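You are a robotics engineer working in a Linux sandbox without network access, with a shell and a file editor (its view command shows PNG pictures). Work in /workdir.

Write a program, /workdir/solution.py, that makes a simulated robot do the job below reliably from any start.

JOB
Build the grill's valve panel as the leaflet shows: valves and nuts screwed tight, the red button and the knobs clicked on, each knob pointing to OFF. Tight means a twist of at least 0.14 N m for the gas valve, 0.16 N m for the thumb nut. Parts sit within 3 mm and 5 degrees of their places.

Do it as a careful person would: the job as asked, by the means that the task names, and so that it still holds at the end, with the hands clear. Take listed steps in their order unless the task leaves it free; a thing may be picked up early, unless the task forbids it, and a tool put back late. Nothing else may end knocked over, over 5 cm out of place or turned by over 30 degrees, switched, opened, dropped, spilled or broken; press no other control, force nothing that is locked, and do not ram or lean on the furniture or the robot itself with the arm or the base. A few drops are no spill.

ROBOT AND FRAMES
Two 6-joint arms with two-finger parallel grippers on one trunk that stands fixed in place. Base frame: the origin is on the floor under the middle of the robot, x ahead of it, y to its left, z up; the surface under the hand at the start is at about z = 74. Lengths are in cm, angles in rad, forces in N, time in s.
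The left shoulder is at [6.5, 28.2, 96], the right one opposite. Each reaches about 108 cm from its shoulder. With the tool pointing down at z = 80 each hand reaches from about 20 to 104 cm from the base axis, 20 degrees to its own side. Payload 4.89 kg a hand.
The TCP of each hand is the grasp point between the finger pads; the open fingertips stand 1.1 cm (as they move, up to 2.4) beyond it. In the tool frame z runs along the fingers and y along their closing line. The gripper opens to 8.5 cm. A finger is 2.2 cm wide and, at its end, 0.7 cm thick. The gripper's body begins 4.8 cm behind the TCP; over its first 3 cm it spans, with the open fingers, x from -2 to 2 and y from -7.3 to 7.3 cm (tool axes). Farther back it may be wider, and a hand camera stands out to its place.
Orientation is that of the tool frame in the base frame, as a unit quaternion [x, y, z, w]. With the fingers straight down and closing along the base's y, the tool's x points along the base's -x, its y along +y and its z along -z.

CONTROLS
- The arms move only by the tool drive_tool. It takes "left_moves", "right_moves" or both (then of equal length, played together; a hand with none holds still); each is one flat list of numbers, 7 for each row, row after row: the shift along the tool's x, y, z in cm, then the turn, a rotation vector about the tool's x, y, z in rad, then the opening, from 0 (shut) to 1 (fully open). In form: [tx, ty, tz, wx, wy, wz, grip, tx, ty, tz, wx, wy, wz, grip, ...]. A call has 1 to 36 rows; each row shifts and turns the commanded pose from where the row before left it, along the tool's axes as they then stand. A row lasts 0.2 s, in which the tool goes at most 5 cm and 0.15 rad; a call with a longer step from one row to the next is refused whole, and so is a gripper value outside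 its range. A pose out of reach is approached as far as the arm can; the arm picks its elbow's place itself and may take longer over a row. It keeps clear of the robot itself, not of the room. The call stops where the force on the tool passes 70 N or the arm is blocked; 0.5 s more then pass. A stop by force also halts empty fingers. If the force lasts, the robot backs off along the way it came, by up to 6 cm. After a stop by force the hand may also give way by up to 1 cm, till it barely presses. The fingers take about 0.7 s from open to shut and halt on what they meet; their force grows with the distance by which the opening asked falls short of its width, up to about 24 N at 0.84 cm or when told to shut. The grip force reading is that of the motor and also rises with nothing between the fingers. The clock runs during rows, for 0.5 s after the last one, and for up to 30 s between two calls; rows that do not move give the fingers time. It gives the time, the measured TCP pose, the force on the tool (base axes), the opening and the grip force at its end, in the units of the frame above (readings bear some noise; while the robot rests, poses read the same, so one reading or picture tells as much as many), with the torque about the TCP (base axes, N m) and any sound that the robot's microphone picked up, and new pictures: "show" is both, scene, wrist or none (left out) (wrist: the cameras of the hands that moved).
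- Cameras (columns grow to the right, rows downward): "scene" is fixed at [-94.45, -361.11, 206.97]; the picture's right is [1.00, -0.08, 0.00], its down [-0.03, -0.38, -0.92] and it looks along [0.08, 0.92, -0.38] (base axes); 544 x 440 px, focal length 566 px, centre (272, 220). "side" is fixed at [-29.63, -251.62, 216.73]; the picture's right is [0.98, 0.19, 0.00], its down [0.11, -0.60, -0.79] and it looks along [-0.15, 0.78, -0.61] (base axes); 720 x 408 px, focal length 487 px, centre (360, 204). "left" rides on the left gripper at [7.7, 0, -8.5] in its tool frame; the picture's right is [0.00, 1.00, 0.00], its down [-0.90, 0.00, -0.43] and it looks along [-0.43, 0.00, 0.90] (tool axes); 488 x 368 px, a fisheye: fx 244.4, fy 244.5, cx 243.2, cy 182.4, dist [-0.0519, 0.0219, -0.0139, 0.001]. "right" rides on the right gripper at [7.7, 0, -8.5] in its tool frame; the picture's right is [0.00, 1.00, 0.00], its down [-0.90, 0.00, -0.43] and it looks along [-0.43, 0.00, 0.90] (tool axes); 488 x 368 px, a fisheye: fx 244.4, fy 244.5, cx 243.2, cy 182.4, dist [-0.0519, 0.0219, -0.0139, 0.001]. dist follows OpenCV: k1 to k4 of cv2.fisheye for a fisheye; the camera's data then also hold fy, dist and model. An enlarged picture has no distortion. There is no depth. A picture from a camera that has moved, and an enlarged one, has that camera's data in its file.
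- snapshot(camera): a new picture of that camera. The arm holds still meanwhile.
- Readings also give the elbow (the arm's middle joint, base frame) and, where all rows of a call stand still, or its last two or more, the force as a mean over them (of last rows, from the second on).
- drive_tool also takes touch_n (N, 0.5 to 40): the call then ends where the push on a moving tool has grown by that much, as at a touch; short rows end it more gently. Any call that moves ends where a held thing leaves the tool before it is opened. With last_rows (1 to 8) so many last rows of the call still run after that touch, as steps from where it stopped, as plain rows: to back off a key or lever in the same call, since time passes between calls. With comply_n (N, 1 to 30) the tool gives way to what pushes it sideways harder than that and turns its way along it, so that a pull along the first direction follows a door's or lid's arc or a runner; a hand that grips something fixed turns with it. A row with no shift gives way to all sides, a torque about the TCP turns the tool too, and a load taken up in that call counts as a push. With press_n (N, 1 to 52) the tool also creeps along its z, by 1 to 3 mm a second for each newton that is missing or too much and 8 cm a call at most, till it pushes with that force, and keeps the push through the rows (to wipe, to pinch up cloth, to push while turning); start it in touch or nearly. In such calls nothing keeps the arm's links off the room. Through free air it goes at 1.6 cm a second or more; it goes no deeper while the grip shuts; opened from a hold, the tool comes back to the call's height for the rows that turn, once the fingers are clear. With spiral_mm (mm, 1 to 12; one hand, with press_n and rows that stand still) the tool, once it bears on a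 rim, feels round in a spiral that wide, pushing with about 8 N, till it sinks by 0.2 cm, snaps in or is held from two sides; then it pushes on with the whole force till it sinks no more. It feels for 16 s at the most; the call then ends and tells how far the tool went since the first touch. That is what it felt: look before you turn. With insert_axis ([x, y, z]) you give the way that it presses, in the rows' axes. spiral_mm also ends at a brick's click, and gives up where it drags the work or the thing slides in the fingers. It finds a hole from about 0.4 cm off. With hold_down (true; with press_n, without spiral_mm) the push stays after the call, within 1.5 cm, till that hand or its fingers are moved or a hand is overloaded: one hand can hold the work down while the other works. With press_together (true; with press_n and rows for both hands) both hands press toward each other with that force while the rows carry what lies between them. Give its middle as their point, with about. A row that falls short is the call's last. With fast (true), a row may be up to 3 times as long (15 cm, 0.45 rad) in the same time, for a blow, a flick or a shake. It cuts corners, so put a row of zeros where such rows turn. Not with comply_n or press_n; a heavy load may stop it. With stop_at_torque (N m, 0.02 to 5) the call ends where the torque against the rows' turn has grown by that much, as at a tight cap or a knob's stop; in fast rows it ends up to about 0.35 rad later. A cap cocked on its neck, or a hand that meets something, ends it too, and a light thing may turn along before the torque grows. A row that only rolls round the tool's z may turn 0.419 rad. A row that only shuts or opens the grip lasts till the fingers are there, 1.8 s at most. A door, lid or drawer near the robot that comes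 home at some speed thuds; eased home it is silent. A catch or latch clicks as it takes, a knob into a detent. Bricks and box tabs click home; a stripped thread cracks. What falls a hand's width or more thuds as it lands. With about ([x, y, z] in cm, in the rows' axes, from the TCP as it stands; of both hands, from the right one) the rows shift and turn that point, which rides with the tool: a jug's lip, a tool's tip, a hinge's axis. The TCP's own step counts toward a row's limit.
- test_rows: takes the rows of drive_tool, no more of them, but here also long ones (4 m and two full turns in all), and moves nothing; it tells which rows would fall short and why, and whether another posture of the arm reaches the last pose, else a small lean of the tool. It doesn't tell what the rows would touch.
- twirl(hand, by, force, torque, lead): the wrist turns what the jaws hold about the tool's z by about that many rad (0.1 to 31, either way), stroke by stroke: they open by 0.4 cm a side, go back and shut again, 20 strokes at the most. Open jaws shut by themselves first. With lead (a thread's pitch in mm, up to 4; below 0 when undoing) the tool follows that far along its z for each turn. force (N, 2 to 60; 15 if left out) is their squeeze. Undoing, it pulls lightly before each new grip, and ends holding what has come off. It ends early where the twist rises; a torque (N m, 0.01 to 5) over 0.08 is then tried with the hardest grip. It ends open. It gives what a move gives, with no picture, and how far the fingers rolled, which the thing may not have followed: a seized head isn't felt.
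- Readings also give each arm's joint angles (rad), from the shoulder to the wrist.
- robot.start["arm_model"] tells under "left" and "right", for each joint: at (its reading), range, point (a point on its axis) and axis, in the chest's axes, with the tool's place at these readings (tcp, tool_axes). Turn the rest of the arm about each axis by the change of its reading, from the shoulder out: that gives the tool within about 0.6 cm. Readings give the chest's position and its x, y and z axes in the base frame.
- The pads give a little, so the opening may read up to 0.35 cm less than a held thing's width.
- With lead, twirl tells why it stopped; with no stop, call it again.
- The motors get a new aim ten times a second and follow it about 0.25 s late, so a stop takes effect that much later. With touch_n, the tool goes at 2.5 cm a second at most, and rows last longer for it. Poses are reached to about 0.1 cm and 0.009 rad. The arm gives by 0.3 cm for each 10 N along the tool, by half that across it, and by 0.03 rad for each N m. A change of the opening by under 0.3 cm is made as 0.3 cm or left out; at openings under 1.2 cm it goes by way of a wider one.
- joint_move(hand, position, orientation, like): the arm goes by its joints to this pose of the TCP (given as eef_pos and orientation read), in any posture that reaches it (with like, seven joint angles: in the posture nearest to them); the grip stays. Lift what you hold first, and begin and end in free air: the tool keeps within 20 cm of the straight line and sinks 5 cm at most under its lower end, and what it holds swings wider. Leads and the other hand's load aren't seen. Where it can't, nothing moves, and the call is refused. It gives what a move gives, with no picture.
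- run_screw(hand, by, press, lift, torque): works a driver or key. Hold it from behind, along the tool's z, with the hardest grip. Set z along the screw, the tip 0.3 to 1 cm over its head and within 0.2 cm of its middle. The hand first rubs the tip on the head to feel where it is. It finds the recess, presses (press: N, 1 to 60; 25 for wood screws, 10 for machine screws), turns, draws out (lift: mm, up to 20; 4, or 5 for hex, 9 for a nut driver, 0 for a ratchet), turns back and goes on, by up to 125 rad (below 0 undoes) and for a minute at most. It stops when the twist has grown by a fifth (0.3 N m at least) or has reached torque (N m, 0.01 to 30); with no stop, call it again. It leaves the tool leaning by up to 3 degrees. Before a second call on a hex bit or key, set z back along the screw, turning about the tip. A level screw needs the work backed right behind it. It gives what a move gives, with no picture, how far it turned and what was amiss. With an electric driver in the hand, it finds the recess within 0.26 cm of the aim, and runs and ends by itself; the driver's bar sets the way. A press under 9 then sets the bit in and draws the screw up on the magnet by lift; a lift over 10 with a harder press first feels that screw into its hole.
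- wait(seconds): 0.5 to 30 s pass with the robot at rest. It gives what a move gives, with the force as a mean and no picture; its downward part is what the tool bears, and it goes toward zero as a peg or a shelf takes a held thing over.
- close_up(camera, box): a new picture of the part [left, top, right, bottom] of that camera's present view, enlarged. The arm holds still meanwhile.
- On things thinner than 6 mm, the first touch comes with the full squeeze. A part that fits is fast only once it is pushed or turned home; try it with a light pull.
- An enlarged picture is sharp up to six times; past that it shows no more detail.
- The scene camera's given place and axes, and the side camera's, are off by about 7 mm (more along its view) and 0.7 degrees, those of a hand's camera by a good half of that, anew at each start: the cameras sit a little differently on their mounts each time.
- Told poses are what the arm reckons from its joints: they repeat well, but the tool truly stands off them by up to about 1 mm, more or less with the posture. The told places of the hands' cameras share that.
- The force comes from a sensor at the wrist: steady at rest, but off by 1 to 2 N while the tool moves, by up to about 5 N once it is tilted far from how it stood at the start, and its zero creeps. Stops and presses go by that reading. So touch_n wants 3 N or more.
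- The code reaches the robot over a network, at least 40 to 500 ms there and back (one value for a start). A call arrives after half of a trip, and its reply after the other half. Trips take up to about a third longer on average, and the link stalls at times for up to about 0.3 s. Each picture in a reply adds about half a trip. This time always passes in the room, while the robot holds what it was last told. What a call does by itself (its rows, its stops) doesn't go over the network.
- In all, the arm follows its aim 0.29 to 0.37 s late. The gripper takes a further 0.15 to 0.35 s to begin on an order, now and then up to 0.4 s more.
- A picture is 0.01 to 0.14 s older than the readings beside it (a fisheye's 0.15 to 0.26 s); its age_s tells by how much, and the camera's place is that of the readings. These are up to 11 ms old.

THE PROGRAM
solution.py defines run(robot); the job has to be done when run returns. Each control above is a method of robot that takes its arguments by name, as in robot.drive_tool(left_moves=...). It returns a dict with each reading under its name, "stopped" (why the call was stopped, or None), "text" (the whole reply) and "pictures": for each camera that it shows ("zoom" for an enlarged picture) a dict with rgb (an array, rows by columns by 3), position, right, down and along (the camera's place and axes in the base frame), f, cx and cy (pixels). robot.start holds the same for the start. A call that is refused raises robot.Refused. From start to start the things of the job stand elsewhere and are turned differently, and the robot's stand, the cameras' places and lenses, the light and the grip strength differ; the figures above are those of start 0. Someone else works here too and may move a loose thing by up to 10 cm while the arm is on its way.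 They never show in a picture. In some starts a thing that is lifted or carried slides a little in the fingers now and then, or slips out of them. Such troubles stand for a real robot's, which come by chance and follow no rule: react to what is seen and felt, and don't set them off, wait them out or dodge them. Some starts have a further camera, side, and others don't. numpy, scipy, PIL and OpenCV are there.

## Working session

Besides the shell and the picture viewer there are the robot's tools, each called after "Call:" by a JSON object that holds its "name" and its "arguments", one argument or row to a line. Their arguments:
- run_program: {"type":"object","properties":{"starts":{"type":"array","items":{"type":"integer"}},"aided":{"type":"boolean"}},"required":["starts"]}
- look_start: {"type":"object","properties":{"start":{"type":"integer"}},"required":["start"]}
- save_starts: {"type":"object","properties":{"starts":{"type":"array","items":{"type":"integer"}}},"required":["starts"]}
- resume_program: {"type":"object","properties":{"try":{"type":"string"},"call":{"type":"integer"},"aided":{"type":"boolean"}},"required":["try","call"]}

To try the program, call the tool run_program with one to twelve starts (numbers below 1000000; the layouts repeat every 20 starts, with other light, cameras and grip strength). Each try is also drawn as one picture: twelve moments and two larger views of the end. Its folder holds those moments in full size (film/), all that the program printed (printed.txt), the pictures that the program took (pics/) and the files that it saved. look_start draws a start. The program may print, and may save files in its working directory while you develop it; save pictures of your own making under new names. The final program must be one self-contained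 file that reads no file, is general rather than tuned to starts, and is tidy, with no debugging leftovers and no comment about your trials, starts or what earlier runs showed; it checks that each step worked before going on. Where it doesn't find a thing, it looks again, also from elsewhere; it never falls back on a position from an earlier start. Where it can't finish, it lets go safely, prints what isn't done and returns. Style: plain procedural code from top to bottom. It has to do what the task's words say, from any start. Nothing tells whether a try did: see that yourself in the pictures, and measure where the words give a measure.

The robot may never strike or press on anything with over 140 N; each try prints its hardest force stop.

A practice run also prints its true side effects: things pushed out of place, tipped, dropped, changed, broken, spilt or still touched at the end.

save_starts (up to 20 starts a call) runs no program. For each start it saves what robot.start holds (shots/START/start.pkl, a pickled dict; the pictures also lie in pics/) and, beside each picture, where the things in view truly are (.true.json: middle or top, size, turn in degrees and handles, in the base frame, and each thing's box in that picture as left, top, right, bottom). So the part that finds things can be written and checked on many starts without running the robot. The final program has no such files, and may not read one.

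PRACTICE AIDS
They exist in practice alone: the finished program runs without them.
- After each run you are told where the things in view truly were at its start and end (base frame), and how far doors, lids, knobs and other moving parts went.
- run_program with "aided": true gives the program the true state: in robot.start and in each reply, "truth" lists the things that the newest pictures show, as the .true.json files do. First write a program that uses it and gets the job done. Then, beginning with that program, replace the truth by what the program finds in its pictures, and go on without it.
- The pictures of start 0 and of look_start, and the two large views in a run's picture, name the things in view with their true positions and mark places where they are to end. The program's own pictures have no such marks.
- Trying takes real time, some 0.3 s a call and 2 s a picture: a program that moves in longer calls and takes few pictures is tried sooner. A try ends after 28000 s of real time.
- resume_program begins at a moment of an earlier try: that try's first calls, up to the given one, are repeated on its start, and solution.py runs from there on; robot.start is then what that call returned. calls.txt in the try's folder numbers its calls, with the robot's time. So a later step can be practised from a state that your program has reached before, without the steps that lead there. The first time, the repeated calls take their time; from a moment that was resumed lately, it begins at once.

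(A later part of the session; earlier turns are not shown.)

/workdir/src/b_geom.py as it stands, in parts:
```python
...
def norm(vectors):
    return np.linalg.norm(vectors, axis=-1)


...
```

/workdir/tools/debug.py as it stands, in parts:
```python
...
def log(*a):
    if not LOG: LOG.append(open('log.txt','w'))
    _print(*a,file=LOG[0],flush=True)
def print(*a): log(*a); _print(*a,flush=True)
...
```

Call:
{"name": "run_program", "arguments": {
  "starts": [2,3,5,6,7,8,9,10,11,12,13,14]
}}

```text
start 2: the program ran to its end; ended at 1284 s after 379 calls; force stops 0; side effects: none; picture: runs/017_start2/film.png
truly, at the start (base frame, cm): gas manifold middle [51.7, -2.2, 78.7], turned -97.0 degrees; sealing washer middle [40.6, 26.0, 76.2], turned -89.0 degrees; sealing washer middle [46.4, 26.2, 76.2], turned -89.0 degrees; sealing washer middle [52.2, 26.3, 76.2], turned -89.0 degrees; fascia plate middle [32.1, 1.2, 74.8], turned -87.0 degrees; gas valve middle [30.8, 25.2, 75.3], turned -41.0 degrees; gas valve middle [45.7, 33.8, 75.3], turned -13.0 degrees; gas valve middle [53.0, 36.8, 75.3], turned -144.0 degrees; thumb nut middle [60.4, -23.3, 74.7], turned 111.0 degrees; thumb nut middle [37.3, -32.5, 74.7], turned -82.0 degrees; control knob middle [39.8, -27.0, 75.2], turned -121.0 degrees; control knob middle [51.1, -23.3, 75.2], turned -151.0 degrees; control knob middle [40.6, -14.5, 75.2], turned 180.0 degrees; spark button middle [45.9, -29.0, 74.9], turned 128.0 degrees; leaflet middle [70.5, 2.3, 87.3], turned -92.0 degrees; peg board middle [46.4, 26.2, 75.3], turned -89.0 degrees
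truly, at the end (base frame, cm): gas manifold middle [50.7, -2.3, 78.7], turned -102.0 degrees; sealing washer middle [49.9, -6.2, 78.8], turned -72.0 degrees; sealing washer middle [52.6, 6.3, 78.8], turned -42.0 degrees; sealing washer middle [51.2, 0.1, 78.8], turned -77.0 degrees; fascia plate middle [50.7, -2.3, 81.2], turned -102.0 degrees; gas valve middle [49.9, -6.2, 81.4], turned 51.0 degrees; gas valve middle [51.3, 0.0, 81.4], turned 25.0 degrees; gas valve middle [52.6, 6.3, 81.4], turned 54.0 degrees; thumb nut middle [55.1, 16.6, 74.7], turned 174.0 degrees; thumb nut middle [53.7, 11.0, 82.8], turned -126.0 degrees; control knob middle [39.8, -27.0, 75.2], turned -121.0 degrees; control knob middle [51.1, -23.3, 75.2], turned -151.0 degrees; control knob middle [40.6, -14.5, 75.2], turned 180.0 degrees; spark button middle [45.9, -29.0, 74.9], turned 128.0 degrees; wire trivet middle [55.0, 59.3, 75.5], turned -90.0 degrees; blueberry dish middle [36.0, 59.8, 76.6], turned -90.0 degrees
Trying again: the nut does not sit in its place.
Trying again: the nut did not go onto its pin.
Trying again: the nut did not go onto its pin.
Trying again: the nut did not go onto its pin.
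Not done: nut, nut, knob, knob, knob, button

start 3: the program ran to its end; ended at 1463 s after 376 calls; force stops 0; side effects: none; picture: runs/017_start3/film.png
truly, at the start (base frame, cm): gas manifold middle [45.0, 9.1, 78.7], turned -98.0 degrees; sealing washer middle [42.4, 31.5, 76.2], turned -83.0 degrees; sealing washer middle [48.2, 32.3, 76.2], turned -83.0 degrees; sealing washer middle [53.9, 33.0, 76.2], turned -83.0 degrees; fascia plate middle [31.2, 15.2, 74.8], turned 85.0 degrees; gas valve middle [62.3, 46.3, 75.3], turned -8.0 degrees; gas valve middle [41.6, 41.5, 75.3], turned 111.0 degrees; gas valve middle [56.3, 24.3, 75.3], turned 175.0 degrees; thumb nut middle [43.2, -16.2, 74.7], turned 113.0 degrees; thumb nut middle [54.9, -21.7, 74.7], turned -17.0 degrees; control knob middle [33.1, -20.0, 75.2], turned 163.0 degrees; control knob middle [46.7, -22.2, 75.2], turned 5.0 degrees; control knob middle [47.2, -10.3, 75.2], turned -106.0 degrees; spark button middle [57.5, 4.5, 74.9], turned -13.0 degrees; peg board middle [48.2, 32.3, 75.3], turned -83.0 degrees; wire trivet middle [55.0, 69.3, 75.5], turned -90.0 degrees
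truly, at the end (base frame, cm): gas manifold middle [44.9, 9.1, 78.7], turned -99.0 degrees; sealing washer middle [45.3, 11.4, 78.8], turned -93.0 degrees; sealing washer middle [46.3, 17.8, 78.8], turned -31.0 degrees; sealing washer middle [44.2, 5.2, 78.8], turned -61.0 degrees; fascia plate middle [44.9, 9.2, 81.2], turned -99.0 degrees; gas valve middle [45.3, 11.5, 81.4], turned -35.0 degrees; gas valve middle [46.3, 17.8, 81.4], turned 113.0 degrees; gas valve middle [44.3, 5.2, 81.4], turned -69.0 degrees; thumb nut middle [42.7, -4.3, 82.8], turned 74.0 degrees; thumb nut middle [47.1, 22.5, 82.8], turned -51.0 degrees; control knob middle [45.3, 11.5, 83.6], turned -99.0 degrees; control knob middle [46.3, 17.8, 83.6], turned -98.0 degrees; control knob middle [44.3, 5.2, 83.6], turned -99.0 degrees; spark button middle [43.4, -0.2, 83.3], turned 38.0 degrees; wire trivet middle [55.0, 69.3, 75.5], turned -90.0 degrees; blueberry dish middle [36.0, 69.8, 76.6], turned -90.0 degrees
Trying again: the fingers did not get the valve.
The panel is built.

start 5: the program ran to its end; ended at 1469 s after 415 calls; force stops 0; side effects: none; picture: runs/017_start5/film.png
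truly, at the start (base frame, cm): gas manifold middle [56.2, 4.3, 78.7], turned -76.0 degrees; sealing washer middle [37.8, 27.3, 76.2], turned -92.0 degrees; sealing washer middle [43.5, 27.1, 76.2], turned -92.0 degrees; sealing washer middle [49.3, 26.9, 76.2], turned -92.0 degrees; fascia plate middle [38.7, 6.4, 74.8], turned -80.0 degrees; gas valve middle [59.7, 42.0, 75.3], turned 68.0 degrees; gas valve middle [39.2, 34.6, 75.3], turned 35.0 degrees; gas valve middle [56.4, 34.4, 75.3], turned 78.0 degrees; thumb nut middle [39.8, -30.2, 74.7], turned -12.0 degrees; thumb nut middle [70.7, -18.6, 74.7], turned 61.0 degrees; control knob middle [43.6, -22.8, 75.2], turned 129.0 degrees; control knob middle [43.2, -14.9, 75.2], turned 174.0 degrees; control knob middle [37.6, -20.0, 75.2], turned 87.0 degrees; spark button middle [51.3, -25.6, 74.9], turned 74.0 degrees; leaflet middle [81.1, 7.8, 87.3], turned -93.0 degrees; wire trivet middle [60.0, 64.3, 75.5], turned -90.0 degrees
truly, at the end (base frame, cm): gas manifold middle [56.1, 4.4, 78.7], turned -77.0 degrees; fascia plate middle [56.1, 4.4, 81.2], turned -77.0 degrees; gas valve middle [57.0, 0.5, 81.4], turned 13.0 degrees; gas valve middle [55.5, 6.7, 81.4], turned -14.0 degrees; gas valve middle [54.1, 13.0, 81.4], turned 77.0 degrees; thumb nut middle [53.0, 17.6, 82.8], turned 62.0 degrees; thumb nut middle [59.1, -8.9, 82.8], turned 17.0 degrees; control knob middle [54.1, 13.0, 83.6], turned -76.0 degrees; control knob middle [57.0, 0.5, 83.6], turned -77.0 degrees; control knob middle [55.5, 6.7, 83.6], turned -77.0 degrees; spark button middle [58.2, -4.8, 83.3], turned 27.0 degrees; wire trivet middle [60.0, 64.3, 75.5], turned -90.0 degrees; blueberry dish middle [41.0, 64.8, 76.6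], turned -90.0 degrees; dough round middle [43.0, 87.9, 75.8], turned 25.0 degrees
Trying again: the left hand stopped short: out of reach.
Trying again: the fingers did not get the knob.
The panel is built.

start 6: the program ran to its end; ended at 503 s after 201 calls; force stops 0; side effects: none; picture: runs/017_start6/film.png
truly, at the start (base frame, cm): gas manifold middle [46.2, 4.4, 78.7], turned -100.0 degrees; sealing washer middle [35.7, 26.5, 76.2], turned -90.0 degrees; sealing washer middle [41.5, 26.5, 76.2], turned -90.0 degrees; sealing washer middle [47.3, 26.5, 76.2], turned -90.0 degrees; fascia plate middle [31.4, 6.5, 74.8], turned 99.0 degrees; gas valve middle [27.6, 32.5, 75.3], turned 21.0 degrees; gas valve middle [53.9, 28.0, 75.3], turned -115.0 degrees; gas valve middle [33.4, 42.9, 75.3], turned 37.0 degrees; thumb nut middle [33.0, -23.8, 74.7], turned -44.0 degrees; thumb nut middle [66.3, -22.2, 74.7], turned -107.0 degrees; control knob middle [25.1, -26.4, 75.2], turned 36.0 degrees; control knob middle [30.2, -17.8, 75.2], turned 161.0 degrees; control knob middle [39.1, -25.1, 75.2], turned 59.0 degrees; spark button middle [44.9, -14.5, 74.9], turned -134.0 degrees; leaflet middle [70.0, 5.1, 87.3], turned -83.0 degrees; peg board middle [41.5, 26.5, 75.3], turned -90.0 degrees
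truly, at the end (base frame, cm): gas manifold middle [46.2, 4.4, 78.7], turned -100.0 degrees; sealing washer middle [47.7, 13.0, 78.8], turned -40.0 degrees; sealing washer middle [45.5, 0.4, 78.8], turned -70.0 degrees; sealing washer middle [46.6, 6.8, 78.8], turned -162.0 degrees; fascia plate middle [31.4, 6.5, 74.8], turned 99.0 degrees; gas valve middle [31.2, 33.6, 76.4], turned 60.0 degrees; gas valve middle [53.9, 28.0, 75.3], turned -115.0 degrees; gas valve middle [28.1, 48.9, 75.3], turned 10.0 degrees; thumb nut middle [33.0, -23.8, 74.7], turned -44.0 degrees; thumb nut middle [66.3, -22.2, 74.7], turned -107.0 degrees; control knob middle [25.1, -26.4, 75.2], turned 36.0 degrees; control knob middle [30.2, -17.8, 75.2], turned 161.0 degrees; control knob middle [39.1, -25.1, 75.2], turned 59.0 degrees; spark button middle [44.9, -14.5, 74.9], turned -134.0 degrees; wire trivet middle [50.0, 64.3, 75.5], turned -90.0 degrees; blueberry dish middle [31.0, 64.8, 76.6], turned -90.0 degrees
Trying again: the fingers did not get the valve.
Trying again: the valve is out of reach.
Trying again: the fingers met something on their way to the valve.
Trying again: the valve is out of reach.
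Not done: valve, valve, valve, plate, nut, nut, knob, knob, knob, button

start 7: the program ran to its end; ended at 1342 s after 349 calls; force stops 0; side effects: none; picture: runs/017_start7/film.png
truly, at the start (base frame, cm): gas manifold middle [48.0, -1.2, 78.7], turned -86.0 degrees; sealing washer middle [40.9, 19.3, 76.2], turned -88.0 degrees; sealing washer middle [46.7, 19.5, 76.2], turned -88.0 degrees; sealing washer middle [52.5, 19.7, 76.2], turned -88.0 degrees; fascia plate middle [25.2, 7.3, 74.8], turned -94.0 degrees; gas valve middle [52.8, 40.2, 75.3], turned 53.0 degrees; gas valve middle [43.1, 33.9, 75.3], turned 138.0 degrees; gas valve middle [49.4, 48.7, 75.3], turned -92.0 degrees; thumb nut middle [27.3, -24.5, 74.7], turned -46.0 degrees; thumb nut middle [59.0, -27.8, 74.7], turned -140.0 degrees; control knob middle [35.1, -4.8, 75.2], turned 35.0 degrees; control knob middle [35.3, -12.8, 75.2], turned -133.0 degrees; control knob middle [51.6, -23.7, 75.2], turned 67.0 degrees; spark button middle [44.4, -21.0, 74.9], turned -56.0 degrees; peg board middle [46.7, 19.5, 75.3], turned -88.0 degrees; leaflet middle [70.1, -2.1, 87.3], turned -81.0 degrees
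truly, at the end (base frame, cm): gas manifold middle [47.4, -1.2, 78.7], turned -93.0 degrees; sealing washer middle [47.3, -5.2, 78.8], turned -120.0 degrees; sealing washer middle [47.5, 1.1, 78.8], turned -91.0 degrees; sealing washer middle [47.8, 7.5, 78.8], turned -152.0 degrees; fascia plate middle [47.4, -1.3, 81.2], turned -93.0 degrees; gas valve middle [47.5, 1.2, 81.4], turned 31.0 degrees; gas valve middle [47.8, 7.6, 81.4], turned 31.0 degrees; gas valve middle [47.2, -5.2, 81.4], turned -119.0 degrees; thumb nut middle [48.1, 12.4, 82.8], turned -79.0 degrees; thumb nut middle [46.7, -14.8, 82.8], turned 155.0 degrees; control knob middle [47.8, 7.6, 83.6], turned -93.0 degrees; control knob middle [47.5, 1.2, 83.6], turned -93.0 degrees; control knob middle [47.2, -5.2, 83.6], turned -93.0 degrees; spark button middle [46.9, -10.6, 83.3], turned -90.0 degrees; wire trivet middle [50.0, 64.3, 75.5], turned -90.0 degrees; blueberry dish middle [31.0, 64.8, 76.6], turned -90.0 degrees
The panel is built.

start 8: the program ran to its end; ended at 354 s after 152 calls; force stops 0; side effects: none; picture: runs/017_start8/film.png
truly, at the start (base frame, cm): gas manifold middle [56.7, 0.1, 78.7], turned 100.0 degrees; sealing washer middle [51.5, 25.2, 76.2], turned -87.0 degrees; sealing washer middle [57.3, 25.6, 76.2], turned -87.0 degrees; sealing washer middle [63.1, 25.9, 76.2], turned -87.0 degrees; fascia plate middle [40.3, -0.1, 74.8], turned -90.0 degrees; gas valve middle [38.6, 25.5, 75.3], turned 65.0 degrees; gas valve middle [57.3, 33.5, 75.3], turned -59.0 degrees; gas valve middle [55.1, 40.4, 75.3], turned 9.0 degrees; thumb nut middle [43.6, -34.1, 74.7], turned 160.0 degrees; thumb nut middle [60.4, -19.4, 74.7], turned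 92.0 degrees; control knob middle [71.3, -32.8, 75.2], turned 164.0 degrees; control knob middle [48.3, -23.2, 75.2], turned 45.0 degrees; control knob middle [64.4, -24.8, 75.2], turned 27.0 degrees; spark button middle [68.9, 6.0, 74.9], turned 133.0 degrees; leaflet middle [84.2, -2.7, 87.3], turned -90.0 degrees; peg board middle [57.3, 25.6, 75.3], turned -87.0 degrees
truly, at the end (base frame, cm): gas manifold middle [56.9, 0.4, 78.7], turned 101.0 degrees; sealing washer middle [56.1, 4.4, 78.8], turned -106.0 degrees; sealing washer middle [57.3, -1.9, 78.8], turned -74.0 degrees; sealing washer middle [58.6, -8.2, 78.8], turned -134.0 degrees; fascia plate middle [40.3, -0.1, 74.8], turned -90.0 degrees; gas valve middle [38.6, 25.5, 75.3], turned 65.0 degrees; gas valve middle [57.3, 33.5, 75.3], turned -59.0 degrees; gas valve middle [55.1, 40.4, 75.3], turned 9.0 degrees; thumb nut middle [43.6, -34.1, 74.7], turned 160.0 degrees; thumb nut middle [60.4, -19.4, 74.7], turned 92.0 degrees; control knob middle [71.3, -32.8, 75.2], turned 164.0 degrees; control knob middle [48.3, -23.2, 75.2], turned 45.0 degrees; control knob middle [64.4, -24.8, 75.2], turned 27.0 degrees; spark button middle [68.9, 6.0, 74.9], turned 133.0 degrees; blueberry dish middle [46.0, 59.8, 76.6], turned -90.0 degrees; wire trivet middle [65.0, 59.3, 75.5], turned -90.0 degrees
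Trying again: the washer does not sit in its place.
Trying again: no washer is to be seen.
Trying again: no washer is to be seen.
Trying again: no washer is to be seen.
Not done: washer, valve, valve, valve, plate, nut, nut, knob, knob, knob, button

start 9: the program ran to its end; ended at 1391 s after 385 calls; force stops 0; side effects: none; picture: runs/017_start9/film.png
truly, at the start (base frame, cm): gas manifold middle [50.4, -11.3, 78.7], turned 106.0 degrees; sealing washer middle [43.7, 14.1, 76.2], turned -115.0 degrees; sealing washer middle [49.0, 11.6, 76.2], turned -115.0 degrees; sealing washer middle [54.2, 9.1, 76.2], turned -115.0 degrees; fascia plate middle [30.9, 2.2, 74.8], turned -83.0 degrees; gas valve middle [60.3, 22.1, 75.3], turned -133.0 degrees; gas valve middle [44.5, 32.1, 75.3], turned 111.0 degrees; gas valve middle [55.0, 31.5, 75.3], turned -50.0 degrees; thumb nut middle [34.5, -38.8, 74.7], turned -76.0 degrees; thumb nut middle [65.0, -30.2, 74.7], turned 52.0 degrees; control knob middle [50.6, -34.5, 75.2], turned 72.0 degrees; control knob middle [53.5, -42.1, 75.2], turned 5.0 degrees; control knob middle [34.8, -20.9, 75.2], turned -173.0 degrees; spark button middle [57.6, -32.6, 74.9], turned -127.0 degrees; leaflet middle [75.8, -5.2, 87.3], turned -87.0 degrees; peg board middle [49.0, 11.6, 75.3], turned -115.0 degrees
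truly, at the end (base frame, cm): gas manifold middle [50.3, -11.1, 78.7], turned 102.0 degrees; sealing washer middle [49.4, -7.2, 78.8], turned -163.0 degrees; sealing washer middle [50.8, -13.5, 78.8], turned -162.0 degrees; fascia plate middle [50.3, -11.1, 81.2], turned 102.0 degrees; gas valve middle [50.8, -13.5, 81.4], turned 14.0 degrees; gas valve middle [52.2, -19.7, 81.4], turned -133.0 degrees; gas valve middle [49.5, -7.2, 81.4], turned -46.0 degrees; thumb nut middle [53.2, -24.4, 82.8], turned -91.0 degrees; thumb nut middle [47.4, 2.1, 82.8], turned 36.0 degrees; control knob middle [50.8, -13.5, 83.6], turned 102.0 degrees; control knob middle [52.2, -19.7, 83.6], turned 102.0 degrees; control knob middle [49.5, -7.2, 83.6], turned 102.0 degrees; spark button middle [48.3, -2.0, 83.3], turned -148.0 degrees
Trying again: the left hand stopped short: stopped in row 4 (left hand): the held thing left the tool; the commanded pose is now the measured one.
The panel is built.

start 10: the program ran to its end; ended at 1673 s after 456 calls; force stops 0; side effects: none; picture: runs/017_start10/film.png
truly, at the start (base frame, cm): gas manifold middle [41.8, -2.4, 78.7], turned -86.0 degrees; sealing washer middle [34.4, 22.2, 76.2], turned -102.0 degrees; sealing washer middle [40.1, 21.0, 76.2], turned -102.0 degrees; sealing washer middle [45.8, 19.7, 76.2], turned -102.0 degrees; fascia plate middle [29.7, -8.0, 74.8], turned -84.0 degrees; gas valve middle [60.0, 24.5, 75.3], turned -36.0 degrees; gas valve middle [26.9, 11.9, 75.3], turned -91.0 degrees; gas valve middle [25.5, 20.1, 75.3], turned -18.0 degrees; thumb nut middle [46.0, -37.4, 74.7], turned -72.0 degrees; thumb nut middle [64.1, -39.1, 74.7], turned 149.0 degrees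; control knob middle [53.8, -22.6, 75.2], turned -96.0 degrees; control knob middle [58.5, -34.4, 75.2], turned -14.0 degrees; control knob middle [26.8, -27.7, 75.2], turned -30.0 degrees; spark button middle [34.1, -37.5, 74.9], turned 178.0 degrees; leaflet middle [69.2, -3.1, 87.3], turned -88.0 degrees; peg board middle [40.1, 21.0, 75.3], turned -102.0 degrees
truly, at the end (base frame, cm): gas manifold middle [41.1, -2.2, 78.7], turned -93.0 degrees; sealing washer middle [40.9, -6.2, 78.8], turned -141.0 degrees; fascia plate middle [41.0, -2.2, 81.2], turned -93.0 degrees; gas valve middle [41.5, 6.6, 81.4], turned 57.0 degrees; gas valve middle [41.2, 0.2, 81.4], turned -89.0 degrees; gas valve middle [40.9, -6.2, 81.4], turned 62.0 degrees; thumb nut middle [41.7, 11.4, 82.8], turned -104.0 degrees; thumb nut middle [40.5, -15.8, 82.8], turned 139.0 degrees; control knob middle [40.9, -6.2, 83.6], turned -93.0 degrees; control knob middle [41.5, 6.6, 83.6], turned -92.0 degrees; control knob middle [41.2, 0.2, 83.6], turned -92.0 degrees; spark button middle [40.7, -11.6, 83.3], turned -125.0 degrees; wire trivet middle [50.0, 54.3, 75.5], turned -90.0 degrees; blueberry dish middle [31.0, 54.8, 76.6], turned -90.0 degrees; leaflet middle [71.4, 83.5, 87.3], turned -90.0 degrees; dough round middle [33.0, 77.9, 75.8], turned 25.0 degrees
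Trying again: the left hand stopped short: out of reach.
Trying again: the fingers met something on their way to the valve.
Trying again: the fingers met something on their way to the valve.
Trying again: the fingers met something on their way to the valve.
The panel is built.

start 11: the program ran to its end; ended at 1323 s after 352 calls; force stops 0; side effects: none; picture: runs/017_start11/film.png
truly, at the start (base frame, cm): gas manifold middle [61.3, 5.0, 78.7], turned -99.0 degrees; sealing washer middle [59.5, 27.5, 76.2], turned -85.0 degrees; sealing washer middle [65.3, 28.0, 76.2], turned -85.0 degrees; sealing washer middle [71.1, 28.6, 76.2], turned -85.0 degrees; fascia plate middle [49.1, 6.1, 74.8], turned -90.0 degrees; gas valve middle [48.0, 29.2, 75.3], turned -136.0 degrees; gas valve middle [49.0, 37.7, 75.3], turned 72.0 degrees; gas valve middle [42.6, 16.1, 75.3], turned 29.0 degrees; thumb nut middle [78.4, -11.8, 74.7], turned -8.0 degrees; thumb nut middle [73.1, -21.1, 74.7], turned 70.0 degrees; control knob middle [69.9, -13.8, 75.2], turned -95.0 degrees; control knob middle [41.7, -1.0, 75.2], turned -170.0 degrees; control knob middle [63.9, -25.7, 75.2], turned -33.0 degrees; spark button middle [52.4, -16.1, 74.9], turned 140.0 degrees; peg board middle [65.3, 28.0, 75.3], turned -85.0 degrees; leaflet middle [87.1, 15.0, 87.3], turned -95.0 degrees
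truly, at the end (base frame, cm): gas manifold middle [61.2, 5.3, 78.7], turned -99.0 degrees; sealing washer middle [62.6, 13.9, 78.8], turned -33.0 degrees; sealing washer middle [61.6, 7.7, 78.8], turned -95.0 degrees; sealing washer middle [60.5, 1.4, 78.8], turned -64.0 degrees; fascia plate middle [61.2, 5.3, 81.2], turned -99.0 degrees; gas valve middle [60.6, 1.4, 81.4], turned 113.0 degrees; gas valve middle [62.6, 14.0, 81.4], turned 52.0 degrees; gas valve middle [61.6, 7.7, 81.4], turned 84.0 degrees; thumb nut middle [59.1, -8.1, 82.8], turned -76.0 degrees; thumb nut middle [63.3, 18.7, 82.8], turned 34.0 degrees; control knob middle [61.6, 7.7, 83.6], turned -99.0 degrees; control knob middle [60.6, 1.4, 83.6], turned -99.0 degrees; control knob middle [62.6, 14.0, 83.6], turned -99.0 degrees; spark button middle [59.7, -4.0, 83.3], turned -168.0 degrees; blueberry dish middle [51.0, 64.8, 76.6], turned -90.0 degrees; wire trivet middle [70.0, 64.3, 75.5], turned -90.0 degrees
The panel is built.

start 12: the program ran to its end; ended at 1439 s after 350 calls; force stops 0; side effects: none; picture: runs/017_start12/film.png
truly, at the start (base frame, cm): gas manifold middle [63.0, 10.0, 78.7], turned -90.0 degrees; sealing washer middle [46.3, 28.7, 76.2], turned -90.0 degrees; sealing washer middle [52.1, 28.8, 76.2], turned -90.0 degrees; sealing washer middle [57.9, 28.8, 76.2], turned -90.0 degrees; fascia plate middle [46.3, 8.3, 74.8], turned -86.0 degrees; gas valve middle [57.8, 42.2, 75.3], turned -179.0 degrees; gas valve middle [67.4, 41.0, 75.3], turned 89.0 degrees; gas valve middle [49.3, 36.5, 75.3], turned -145.0 degrees; thumb nut middle [50.0, -10.5, 74.7], turned -89.0 degrees; thumb nut middle [60.8, -7.8, 74.7], turned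 105.0 degrees; control knob middle [73.2, -12.8, 75.2], turned 68.0 degrees; control knob middle [72.7, 5.2, 75.2], turned -52.0 degrees; control knob middle [75.9, -20.6, 75.2], turned 145.0 degrees; spark button middle [53.3, 6.2, 74.9], turned 83.0 degrees; peg board middle [52.1, 28.8, 75.3], turned -90.0 degrees
truly, at the end (base frame, cm): gas manifold middle [62.9, 10.0, 78.7], turned -91.0 degrees; sealing washer middle [62.8, 6.0, 78.8], turned -149.0 degrees; sealing washer middle [63.1, 18.8, 78.8], turned -179.0 degrees; sealing washer middle [62.9, 12.4, 78.8], turned -90.0 degrees; fascia plate middle [63.0, 10.0, 81.2], turned -91.0 degrees; gas valve middle [63.0, 12.4, 81.4], turned 38.0 degrees; gas valve middle [63.1, 18.8, 81.4], turned 32.0 degrees; gas valve middle [62.8, 6.0, 81.4], turned 120.0 degrees; thumb nut middle [63.2, 23.6, 82.8], turned -115.0 degrees; thumb nut middle [62.6, -3.6, 82.8], turned -13.0 degrees; control knob middle [63.0, 12.4, 83.6], turned -91.0 degrees; control knob middle [63.1, 18.8, 83.6], turned -90.0 degrees; control knob middle [62.8, 6.0, 83.6], turned -91.0 degrees; spark button middle [62.7, 0.6, 83.3], turned 24.0 degrees; blueberry dish middle [51.0, 69.8, 76.6], turned -90.0 degrees; wire trivet middle [70.0, 69.3, 75.5], turned -90.0 degrees
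The panel is built.

start 13: the program ran to its end; ended at 1300 s after 336 calls; force stops 0; side effects: none; picture: runs/017_start13/film.png
truly, at the start (base frame, cm): gas manifold middle [58.1, -1.8, 78.7], turned -90.0 degrees; sealing washer middle [54.0, 21.4, 76.2], turned -80.0 degrees; sealing washer middle [59.7, 22.4, 76.2], turned -80.0 degrees; sealing washer middle [65.4, 23.5, 76.2], turned -80.0 degrees; fascia plate middle [41.1, 3.1, 74.8], turned -94.0 degrees; gas valve middle [50.1, 35.6, 75.3], turned -59.0 degrees; gas valve middle [60.0, 31.1, 75.3], turned -109.0 degrees; gas valve middle [41.8, 33.2, 75.3], turned -91.0 degrees; thumb nut middle [39.7, -18.1, 74.7], turned -8.0 degrees; thumb nut middle [50.8, -29.8, 74.7], turned -1.0 degrees; control knob middle [68.7, -6.6, 75.2], turned 116.0 degrees; control knob middle [42.2, -28.8, 75.2], turned -163.0 degrees; control knob middle [46.1, -18.2, 75.2], turned 59.0 degrees; spark button middle [52.6, -25.0, 74.9], turned 28.0 degrees; peg board middle [59.7, 22.4, 75.3], turned -80.0 degrees; leaflet middle [84.6, 2.0, 87.3], turned -88.0 degrees
truly, at the end (base frame, cm): gas manifold middle [57.9, -1.6, 78.7], turned -91.0 degrees; sealing washer middle [58.0, 0.8, 78.8], turned -70.0 degrees; sealing washer middle [58.1, 7.1, 78.8], turned -51.0 degrees; sealing washer middle [57.9, -5.6, 78.8], turned -51.0 degrees; fascia plate middle [58.0, -1.6, 81.2], turned -91.0 degrees; gas valve middle [57.9, -5.6, 81.4], turned -60.0 degrees; gas valve middle [58.0, 0.8, 81.4], turned -28.0 degrees; gas valve middle [58.1, 7.2, 81.4], turned -118.0 degrees; thumb nut middle [58.1, 12.0, 82.8], turned -40.0 degrees; thumb nut middle [57.7, -15.2, 82.8], turned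 -57.0 degrees; control knob middle [57.9, -5.6, 83.6], turned -91.0 degrees; control knob middle [58.0, 0.8, 83.6], turned -91.0 degrees; control knob middle [58.1, 7.2, 83.6], turned -91.0 degrees; spark button middle [57.8, -11.0, 83.3], turned 89.0 degrees; blueberry dish middle [46.0, 59.8, 76.6], turned -90.0 degrees; wire trivet middle [65.0, 59.3, 75.5], turned -90.0 degrees
The panel is built.

start 14: the program ran to its end; ended at 1344 s after 336 calls; force stops 0; side effects: none; picture: runs/017_start14/film.png
truly, at the start (base frame, cm): gas manifold middle [57.7, -10.8, 78.7], turned -84.0 degrees; sealing washer middle [42.7, 11.0, 76.2], turned -90.0 degrees; sealing washer middle [48.5, 11.1, 76.2], turned -90.0 degrees; sealing washer middle [54.3, 11.1, 76.2], turned -90.0 degrees; fascia plate middle [41.0, -8.7, 74.8], turned -95.0 degrees; gas valve middle [61.2, 18.5, 75.3], turned -104.0 degrees; gas valve middle [59.6, 32.8, 75.3], turned -90.0 degrees; gas valve middle [41.1, 21.0, 75.3], turned 46.0 degrees; thumb nut middle [49.4, -36.6, 74.7], turned -146.0 degrees; thumb nut middle [65.9, -33.5, 74.7], turned 76.0 degrees; control knob middle [45.0, -41.5, 75.2], turned -179.0 degrees; control knob middle [59.4, -39.2, 75.2], turned 55.0 degrees; control knob middle [37.2, -28.6, 75.2], turned 24.0 degrees; spark button middle [53.1, -41.7, 74.9], turned -68.0 degrees; peg board middle [48.5, 11.1, 75.3], turned -90.0 degrees; leaflet middle [80.6, -6.0, 87.3], turned -92.0 degrees
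truly, at the end (base frame, cm): gas manifold middle [57.4, -10.8, 78.7], turned -89.0 degrees; sealing washer middle [57.4, -14.8, 78.8], turned -101.0 degrees; sealing washer middle [57.4, -8.4, 78.8], turned -90.0 degrees; sealing washer middle [57.3, -2.0, 78.8], turned -148.0 degrees; fascia plate middle [57.5, -10.9, 81.2], turned -89.0 degrees; gas valve middle [57.3, -2.0, 81.4], turned -116.0 degrees; gas valve middle [57.4, -8.4, 81.4], turned -146.0 degrees; gas valve middle [57.5, -14.8, 81.4], turned 3.0 degrees; thumb nut middle [57.2, 2.8, 82.8], turned -173.0 degrees; thumb nut middle [57.7, -24.4, 82.8], turned 36.0 degrees; control knob middle [57.5, -14.8, 83.6], turned -89.0 degrees; control knob middle [57.4, -8.4, 83.6], turned -89.0 degrees; control knob middle [57.3, -2.0, 83.6], turned -89.0 degrees; spark button middle [57.6, -20.2, 83.3], turned -125.0 degrees
The panel is built.
```

```bash
cd /workdir; for i in 2 8; do echo "--- $i"; grep -B9 -m1 'Trying' runs/017_start$i/log.txt | cut -c1-210; done; echo; echo ---9;  grep -B5 -m1 'Trying' runs/017_start9/log.txt | cut -c1-170; grep -A22 -m1 'Trying' runs/017_start9/log.txt | grep -v '#' | cut -c1-100 | head -8;  for i in 3 5; do echo "--- $i"; grep -B6 'Trying again: the fingers' runs/017_start$i/log.txt | cut -c1-150; done
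```

```text
--- 2
>> gap nut 0.57
   #239 t 806.6 r [53.53 10.99 85.2 ] y0.8 t0.5 F [-6.3  1.6  7.4] T [-0.03 -0.03  0.  ] w 2.33
   #240 t 869.9 r [53.58 10.95 85.04] y-109.2 t0.2 F [ 0.1  0.  -0.9] T [-0.02  0.01 -0.02] w 3.52 fingers rolled: 17.628 strokes: 7
   #241 t 930.4 r [53.69 10.97 84.79] y-109.3 t1.0 F [-0.6 -0.3 -0.7] T [ 0.02 -0.08 -0.02] w 3.52 fingers rolled: 15.708 strokes: 6
   #242 t 965.2 r [53.65 10.94 84.76] y39.8 t1.6 F [ 0.  -0.5 -0.9] T [ 0.06  0.02 -0.03] w 3.52 fingers rolled: 4.451 strokes: 4 stopped: the twist at the wrist rose to the torque asked for
   #243 t 967.0 r [53.65 10.94 84.76] y39.8 t1.6 F [ 0.  -0.5 -0.8] T [ 0.06  0.02 -0.03] w 4.63
   #244 t 968.8 r [53.65 10.94 88.74] y39.8 t1.5 F [-0.2  0.2 -1.3] T [-0.04 -0.01 -0.04] w 4.63
   fit nut p066 0.83 [53.54 10.92 82.  ] y24.9 t0.5 moved [-0.02 -0.01 -0.  ] [ 0.7 -1.7  0.1]
>> seat nut [ 0.34 -0.37  0.13] y129.0 t0.5
Trying again: the nut does not sit in its place.
--- 8
   #84 t 183.9 l [55.73  4.1  82.79] y-18.9 t0.2 F [-0.2  0.1  0.7] T [-0.01 -0.04  0.  ] w 2.28
   #85 t 186.5 l [55.82  4.09 81.85] y-18.9 t0.2 F [-0.2 -1.   0.4] T [ 0.07 -0.11  0.01] w 2.28 stopped in row 10 (left hand): TOUCH; 
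   #86 t 204.6 l [56.    4.43 80.93] y-20.1 t0.1 F [ 1.5 -1.5  8.3] T [-0.05 -0.11 -0.04] w 2.28 the left tool went since the first touch: [0.19, 0.32, -0.02]
>> gap washer -0.13
   #87 t 206.7 l [56.    4.42 80.93] y-20.1 t0.1 F [-0.8 -0.1  0.4] T [-0.01 -0.12  0.01] w 3.4
   #88 t 208.3 l [55.92  4.54 84.56] y-20.1 t0.1 F [-0.5  0.4 -0.2] T [-0.06 -0.07  0.  ] w 3.4
   #89 t 209.6 l [56.01  4.4  84.87] y-20.1 t0.1 F [-0.6  0.1  0.2] T [-0.03 -0.1  -0.02] w 3.4
   fit washer p033 0.77 [56.06  4.24 78.55] y-20.3 t0.7 moved [-0.13  0.02  0.05] [-0.1 -0.8 -0.2]
>> seat washer [ 0.3  -0.18 -0.08] y-121.4 t0.7
Trying again: the washer does not sit in its place.

---9
   #145 t 430.0 l [60.05 21.53 83.57] y0.1 t0.0 F [-0.3 -0.1 -0.3] T [ 0.   -0.03  0.01] w 3.96
   #146 t 431.4 l [60.04 21.52 80.07] y0.1 t0.1 F [-0.6  0.   0.5] T [ 0.   -0.09  0.  ] w 3.96
   #147 t 433.5 l [60.02 21.54 77.02] y0.1 t0.1 F [-0.7 -0.2 -0.2] T [ 0.02 -0.1   0.02] w 3.96
   #148 t 435.2 l [60.02 21.55 77.03] y0.2 t0.2 F [-0.1 -0.3  0.7] T [-0.09 -0.02  0.02] w 2.56
   #149 t 436.8 l [60.03 21.55 79.96] y0.2 t0.1 F [-1.  -0.3 -0.9] T [ 0.03 -0.1  -0.01] w 0.0 stopped in row 4 (left hand): the held thing left the tool; the commanded p
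Trying again: the left hand stopped short: stopped in row 4 (left hand): the held thing left the tool; the commanded pose is now the measured one.
Trying again: the left hand stopped short: stopped in row 4 (left hand): the held thing left the too
   manifold [ 50.31 -11.07  74.02] y105.5 t0.0 0.74 0.55
   plate [30.76  2.22 73.96] y-82.7 t0.0 0.79 0.86
   leaflet [70.26 -5.42 73.96] y93.5 t0.0 0.84 0.92
   board [48.85 11.54 73.92] y155.0 t0.0 0.83 0.73
   valve [61.36 21.67 74.1 ] y-3.2 t0.0 0.74 0.82
   valve [56.41 29.57 75.26] y130.6 t90.0 0.76 0.68
   button [ 57.6  -32.46  74.03] y0.8 t0.0 0.81 0.93
--- 3
   fit valve p034 0.78 [40.68 43.78 75.2 ] y-68.3 t90.0 moved [0.16 0.02 0.05] [ 0.   0.  -1.5]
   #90 t 219.1 l [41.54 41.42 83.32] y111.7 t32.8 F [ 0.4 -0.5  1.1] T [-0.05 -0.01 -0.02] w 4.35
   #91 t 220.9 l [41.56 41.43 79.76] y111.7 t32.8 F [ 0.5 -1.2  1.2] T [ 0.03  0.01 -0.04] w 4.35
   #92 t 222.0 l [41.66 41.4  79.87] y111.7 t32.8 F [ 0.3 -0.7  1.2] T [-0.03 -0.01 -0.04] w 4.35
   #93 t 224.3 l [41.63 41.38 76.79] y111.7 t32.8 F [ 0.5 -0.6  1.8] T [-0.08 -0.01 -0.01] w 4.35
   #94 t 226.5 l [41.63 41.38 76.78] y111.7 t32.8 F [ 0.5 -0.4  1.9] T [-0.13 -0.01  0.  ] w 0.0
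Trying again: the fingers did not get the valve.
--- 5
   fit knob p091 0.64 [ 43.31 -14.86  74.02] y-2.9 t0.0 moved [-0.01  0.03  0.04] [ 0.   0.  -0.2]
   fit knob p091 0.82 [ 43.31 -14.86  74.03] y174.4 t0.0 moved [-0.    0.    0.01] [0.  0.  0.9]
   #350 t 1336.8 r [ 43.35 -14.95  83.42] y-5.6 t0.2 F [-0.2  1.1 -0.3] T [-0.2  -0.01  0.01] w 4.37
   #351 t 1338.3 r [ 43.35 -14.9   80.07] y-5.6 t0.2 F [-1.1  1.  -0.2] T [-0.17 -0.15  0.03] w 4.37
   #352 t 1340.5 r [ 43.33 -14.91  77.05] y-5.6 t0.1 F [-0.2  0.8  0.2] T [-0.16 -0.03  0.03] w 4.37
   #353 t 1342.4 r [ 43.33 -14.91  77.06] y-5.6 t0.2 F [-0.2  1.   0.2] T [-0.19 -0.03  0.02] w 0.0
Trying again: the fingers did not get the knob.
```

```bash
cd /workdir; cat > tools/stats.py <<'E'
import re,glob,sys,numpy as np,collections
np.set_printoptions(precision=2,suppress=True,linewidth=170)
G=collections.defaultdict(list);S=collections.defaultdict(list);M=collections.defaultdict(list);slid=[]
num=r'(-?\d+\.?\d*)'
for f in sorted(sum([glob.glob('/workdir/runs/%s_*/log.txt'%r) for r in sys.argv[1:]],[])):
    for l in open(f):
        if m:=re.match(r'>> gap (\w+) (\S+)',l): G[m[1]].append(float(m[2]))
        if m:=re.match(r'>> seat (\w+) \[(.*)\] y(\S+) t(\S+)',l): S[m[1]].append([*map(float,m[2].split()),float(m[3]),float(m[4])])
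        if m:=re.match(r'   fit (\w+) p\d+ (\S+)',l): M[m[1]].append(float(m[2]))
        if m:=re.match(r'>> hold (\w+) (\w+) \[(.*)\] y\S+ t(\S+) slid \[(.*)\]',l):
            d=np.array(m[5].split(),float); t=float(m[4])
            if np.linalg.norm(d)>0.33 or min(t,abs(t-57.3),abs(t-90))>2.5: slid.append('%s %s %s t%.0f'%(f.split('_')[-1][:-8],m[1],d,t))
for k in G:
    s=np.array(S[k]); print(k,len(s),'gap',np.percentile(G[k],[0,50,100]),'xy max %.2f'%np.hypot(s[:,0],s[:,1]).max(),'z',np.percentile(s[:,2],[0,50,100]),'tilt max',s[:,4].max(),'yaw max %.1f'%abs(s[:,3]).max() if k in('knob','plate') else '')
for k in ('stud','screw','pin','stem','washer','nut','button'): print(k,np.percentile(M[k],[0,5,50]),end='; ')
print(); print('; '.join(slid))
E
python3 tools/stats.py 017; for i in 6 10 5; do echo "--- $i"; grep -B2 'Trying' runs/017_start$i/log.txt | grep -v '^--' | cut -c1-260; done
```

```text
washer 36 gap [-0.13  0.08  0.42] xy max 0.35 z [-0.08  0.03  0.13] tilt max 1.0 
valve 30 gap [0.51 0.55 0.76] xy max 0.20 z [-0.1  -0.03  0.07] tilt max 0.2 
plate 10 gap [-0.06 -0.01  0.08] xy max 0.20 z [-0.03 -0.01  0.02] tilt max 0.7 yaw max 0.3
nut 19 gap [0.38 0.54 0.67] xy max 0.50 z [-0.22  0.04  0.18] tilt max 0.9 
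knob 27 gap [-0.09  0.09  0.18] xy max 0.17 z [-0.17  0.02  0.11] tilt max 0.6 yaw max 1.6
button 9 gap [-0.09  0.11  0.38] xy max 0.08 z [-0.16 -0.06  0.02] tilt max 0.2 
stud [0.72 0.73 0.8 ]; screw [0.59 0.63 0.71]; pin [0.7  0.7  0.75]; stem [0.7  0.7  0.78]; washer [0.68 0.71 0.78]; nut [0.72 0.75 0.81]; button [0.83 0.83 0.86]; 
start12 washer [0.02 0.   0.11] t3; start12 washer [-0.08  0.09  0.12] t3; start12 washer [0.04 0.05 0.14] t3; start13 valve [0.08 0.06 0.41] t0; start14 washer [-0.06 -0.01  0.03] t3; start14 washer [-0.01  0.03  0.02] t3; start2 washer [-0.06 -0.01  0.05] t3; start3 washer [-0.16  0.08  0.09] t3; start3 washer [-0.06  0.06  0.08] t3; start5 washer [-0.12 -0.09  0.15] t3; start5 washer [-0.    0.04  0.08] t3; start5 washer [-0.08 -0.06  0.11] t3; start6 washer [-0.13  0.    0.05] t3; start7 washer [0.08 0.04 0.07] t3; start8 washer [-0.16 -0.07  0.09] t3; start9 washer [-0.07  0.07  0.03] t3; start9 washer [-0.21 -0.12  0.23] t0
--- 6
   #97 t 243.9 r [33.14 42.9  76.75] y36.5 t33.0 F [1.4 0.4 0.5] T [-0.11  0.18  0.03] w 4.41
   #98 t 246.0 r [33.14 42.89 76.75] y36.5 t33.0 F [1.4 0.8 0.5] T [-0.15  0.19  0.01] w 0.0
Trying again: the fingers did not get the valve.
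== state 03_120 call 120
== mount valve -8.8 22:19:43
Trying again: the valve is out of reach.
   #178 t 447.1 l [31.18 33.55 80.08] y29.8 t0.1 F [0.  0.8 1. ] T [-0.1   0.02  0.01] w 4.0
   #179 t 448.6 l [31.17 33.53 79.41] y29.8 t0.1 F [-0.2  0.7  0.9] T [-0.08 -0.01  0.01] w 4.0 left hand out of reach, approached as far as the arm can: row 3 (row 3: the arm would meet the robot's body; short by 0.4 cm and 0.0 rad)
Trying again: the fingers met something on their way to the valve.
== state 03_198 call 198
== mount valve -8.8 22:22:00
Trying again: the valve is out of reach.
--- 10
   #96 t 243.5 l [26.89 12.06 83.52] y-90.9 t32.9 F [ 1.8 -0.3  2.4] T [ 0.22  0.27 -0.14] w 4.4
   #97 t 244.7 l [26.88 12.06 82.2 ] y-90.9 t32.9 F [ 0.4 -0.1  1.7] T [ 0.17  0.1  -0.02] w 4.4 left hand out of reach, approached as far as the arm can: row 2 (row 2: the arm would meet the robot's body; short by 1.5 cm and 0.0 rad)
Trying again: the left hand stopped short: out of reach.
   #156 t 481.9 r [25.36 20.23 79.94] y-18.9 t32.6 F [ 0.2 -1.4  1.7] T [0.28 0.23 0.06] w 4.45
   #157 t 483.8 r [25.37 20.22 77.79] y-18.9 t32.6 F [ 0.5 -1.5  2.1] T [0.29 0.27 0.06] w 4.4 right hand out of reach, approached as far as the arm can: row 6 (row 6: the arm would meet the robot's body; short by 0.4 cm and 0.0 rad)
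Trying again: the fingers met something on their way to the valve.
   #218 t 731.9 r [25.31 20.18 79.87] y-18.4 t32.8 F [ 0.8 -1.4  2.2] T [0.32 0.3  0.03] w 4.37
   #219 t 733.8 r [25.35 20.19 77.81] y-18.4 t32.8 F [ 0.7 -1.2  1.8] T [0.25 0.25 0.02] w 4.37 right hand out of reach, approached as far as the arm can: row 6 (row 6: the arm would meet the robot's body; short by 0.4 cm and 0.0 rad)
Trying again: the fingers met something on their way to the valve.
   #246 t 802.2 r [25.3  20.21 79.83] y-18.7 t32.7 F [ 0.2 -1.8  1.9] T [0.35 0.22 0.1 ] w 4.4
   #247 t 804.2 r [25.3  20.23 77.81] y-18.7 t32.7 F [ 0.6 -1.9  1.8] T [0.36 0.25 0.08] w 4.4 right hand out of reach, approached as far as the arm can: row 6 (row 6: the arm would meet the robot's body; short by 0.4 cm and 0.0 rad)
Trying again: the fingers met something on their way to the valve.
--- 5
   #135 t 391.7 l [39.33 38.12 83.31] y-56.2 t32.6 F [-0.3  0.   0.2] T [-0.04  0.01  0.01] w 4.37
   #136 t 392.9 l [39.25 38.14 81.81] y-56.2 t32.7 F [-0.6 -0.7  0.2] T [ 0.06 -0.01  0.07] w 4.37 left hand out of reach, approached as far as the arm can: row 2 (row 2: the arm would meet the robot's body; short by 1.4 cm and 0.0 rad)
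Trying again: the left hand stopped short: out of reach.
   #352 t 1340.5 r [ 43.33 -14.91  77.05] y-5.6 t0.1 F [-0.2  0.8  0.2] T [-0.16 -0.03  0.03] w 4.37
   #353 t 1342.4 r [ 43.33 -14.91  77.06] y-5.6 t0.2 F [-0.2  1.   0.2] T [-0.19 -0.03  0.02] w 0.0
Trying again: the fingers did not get the knob.
```

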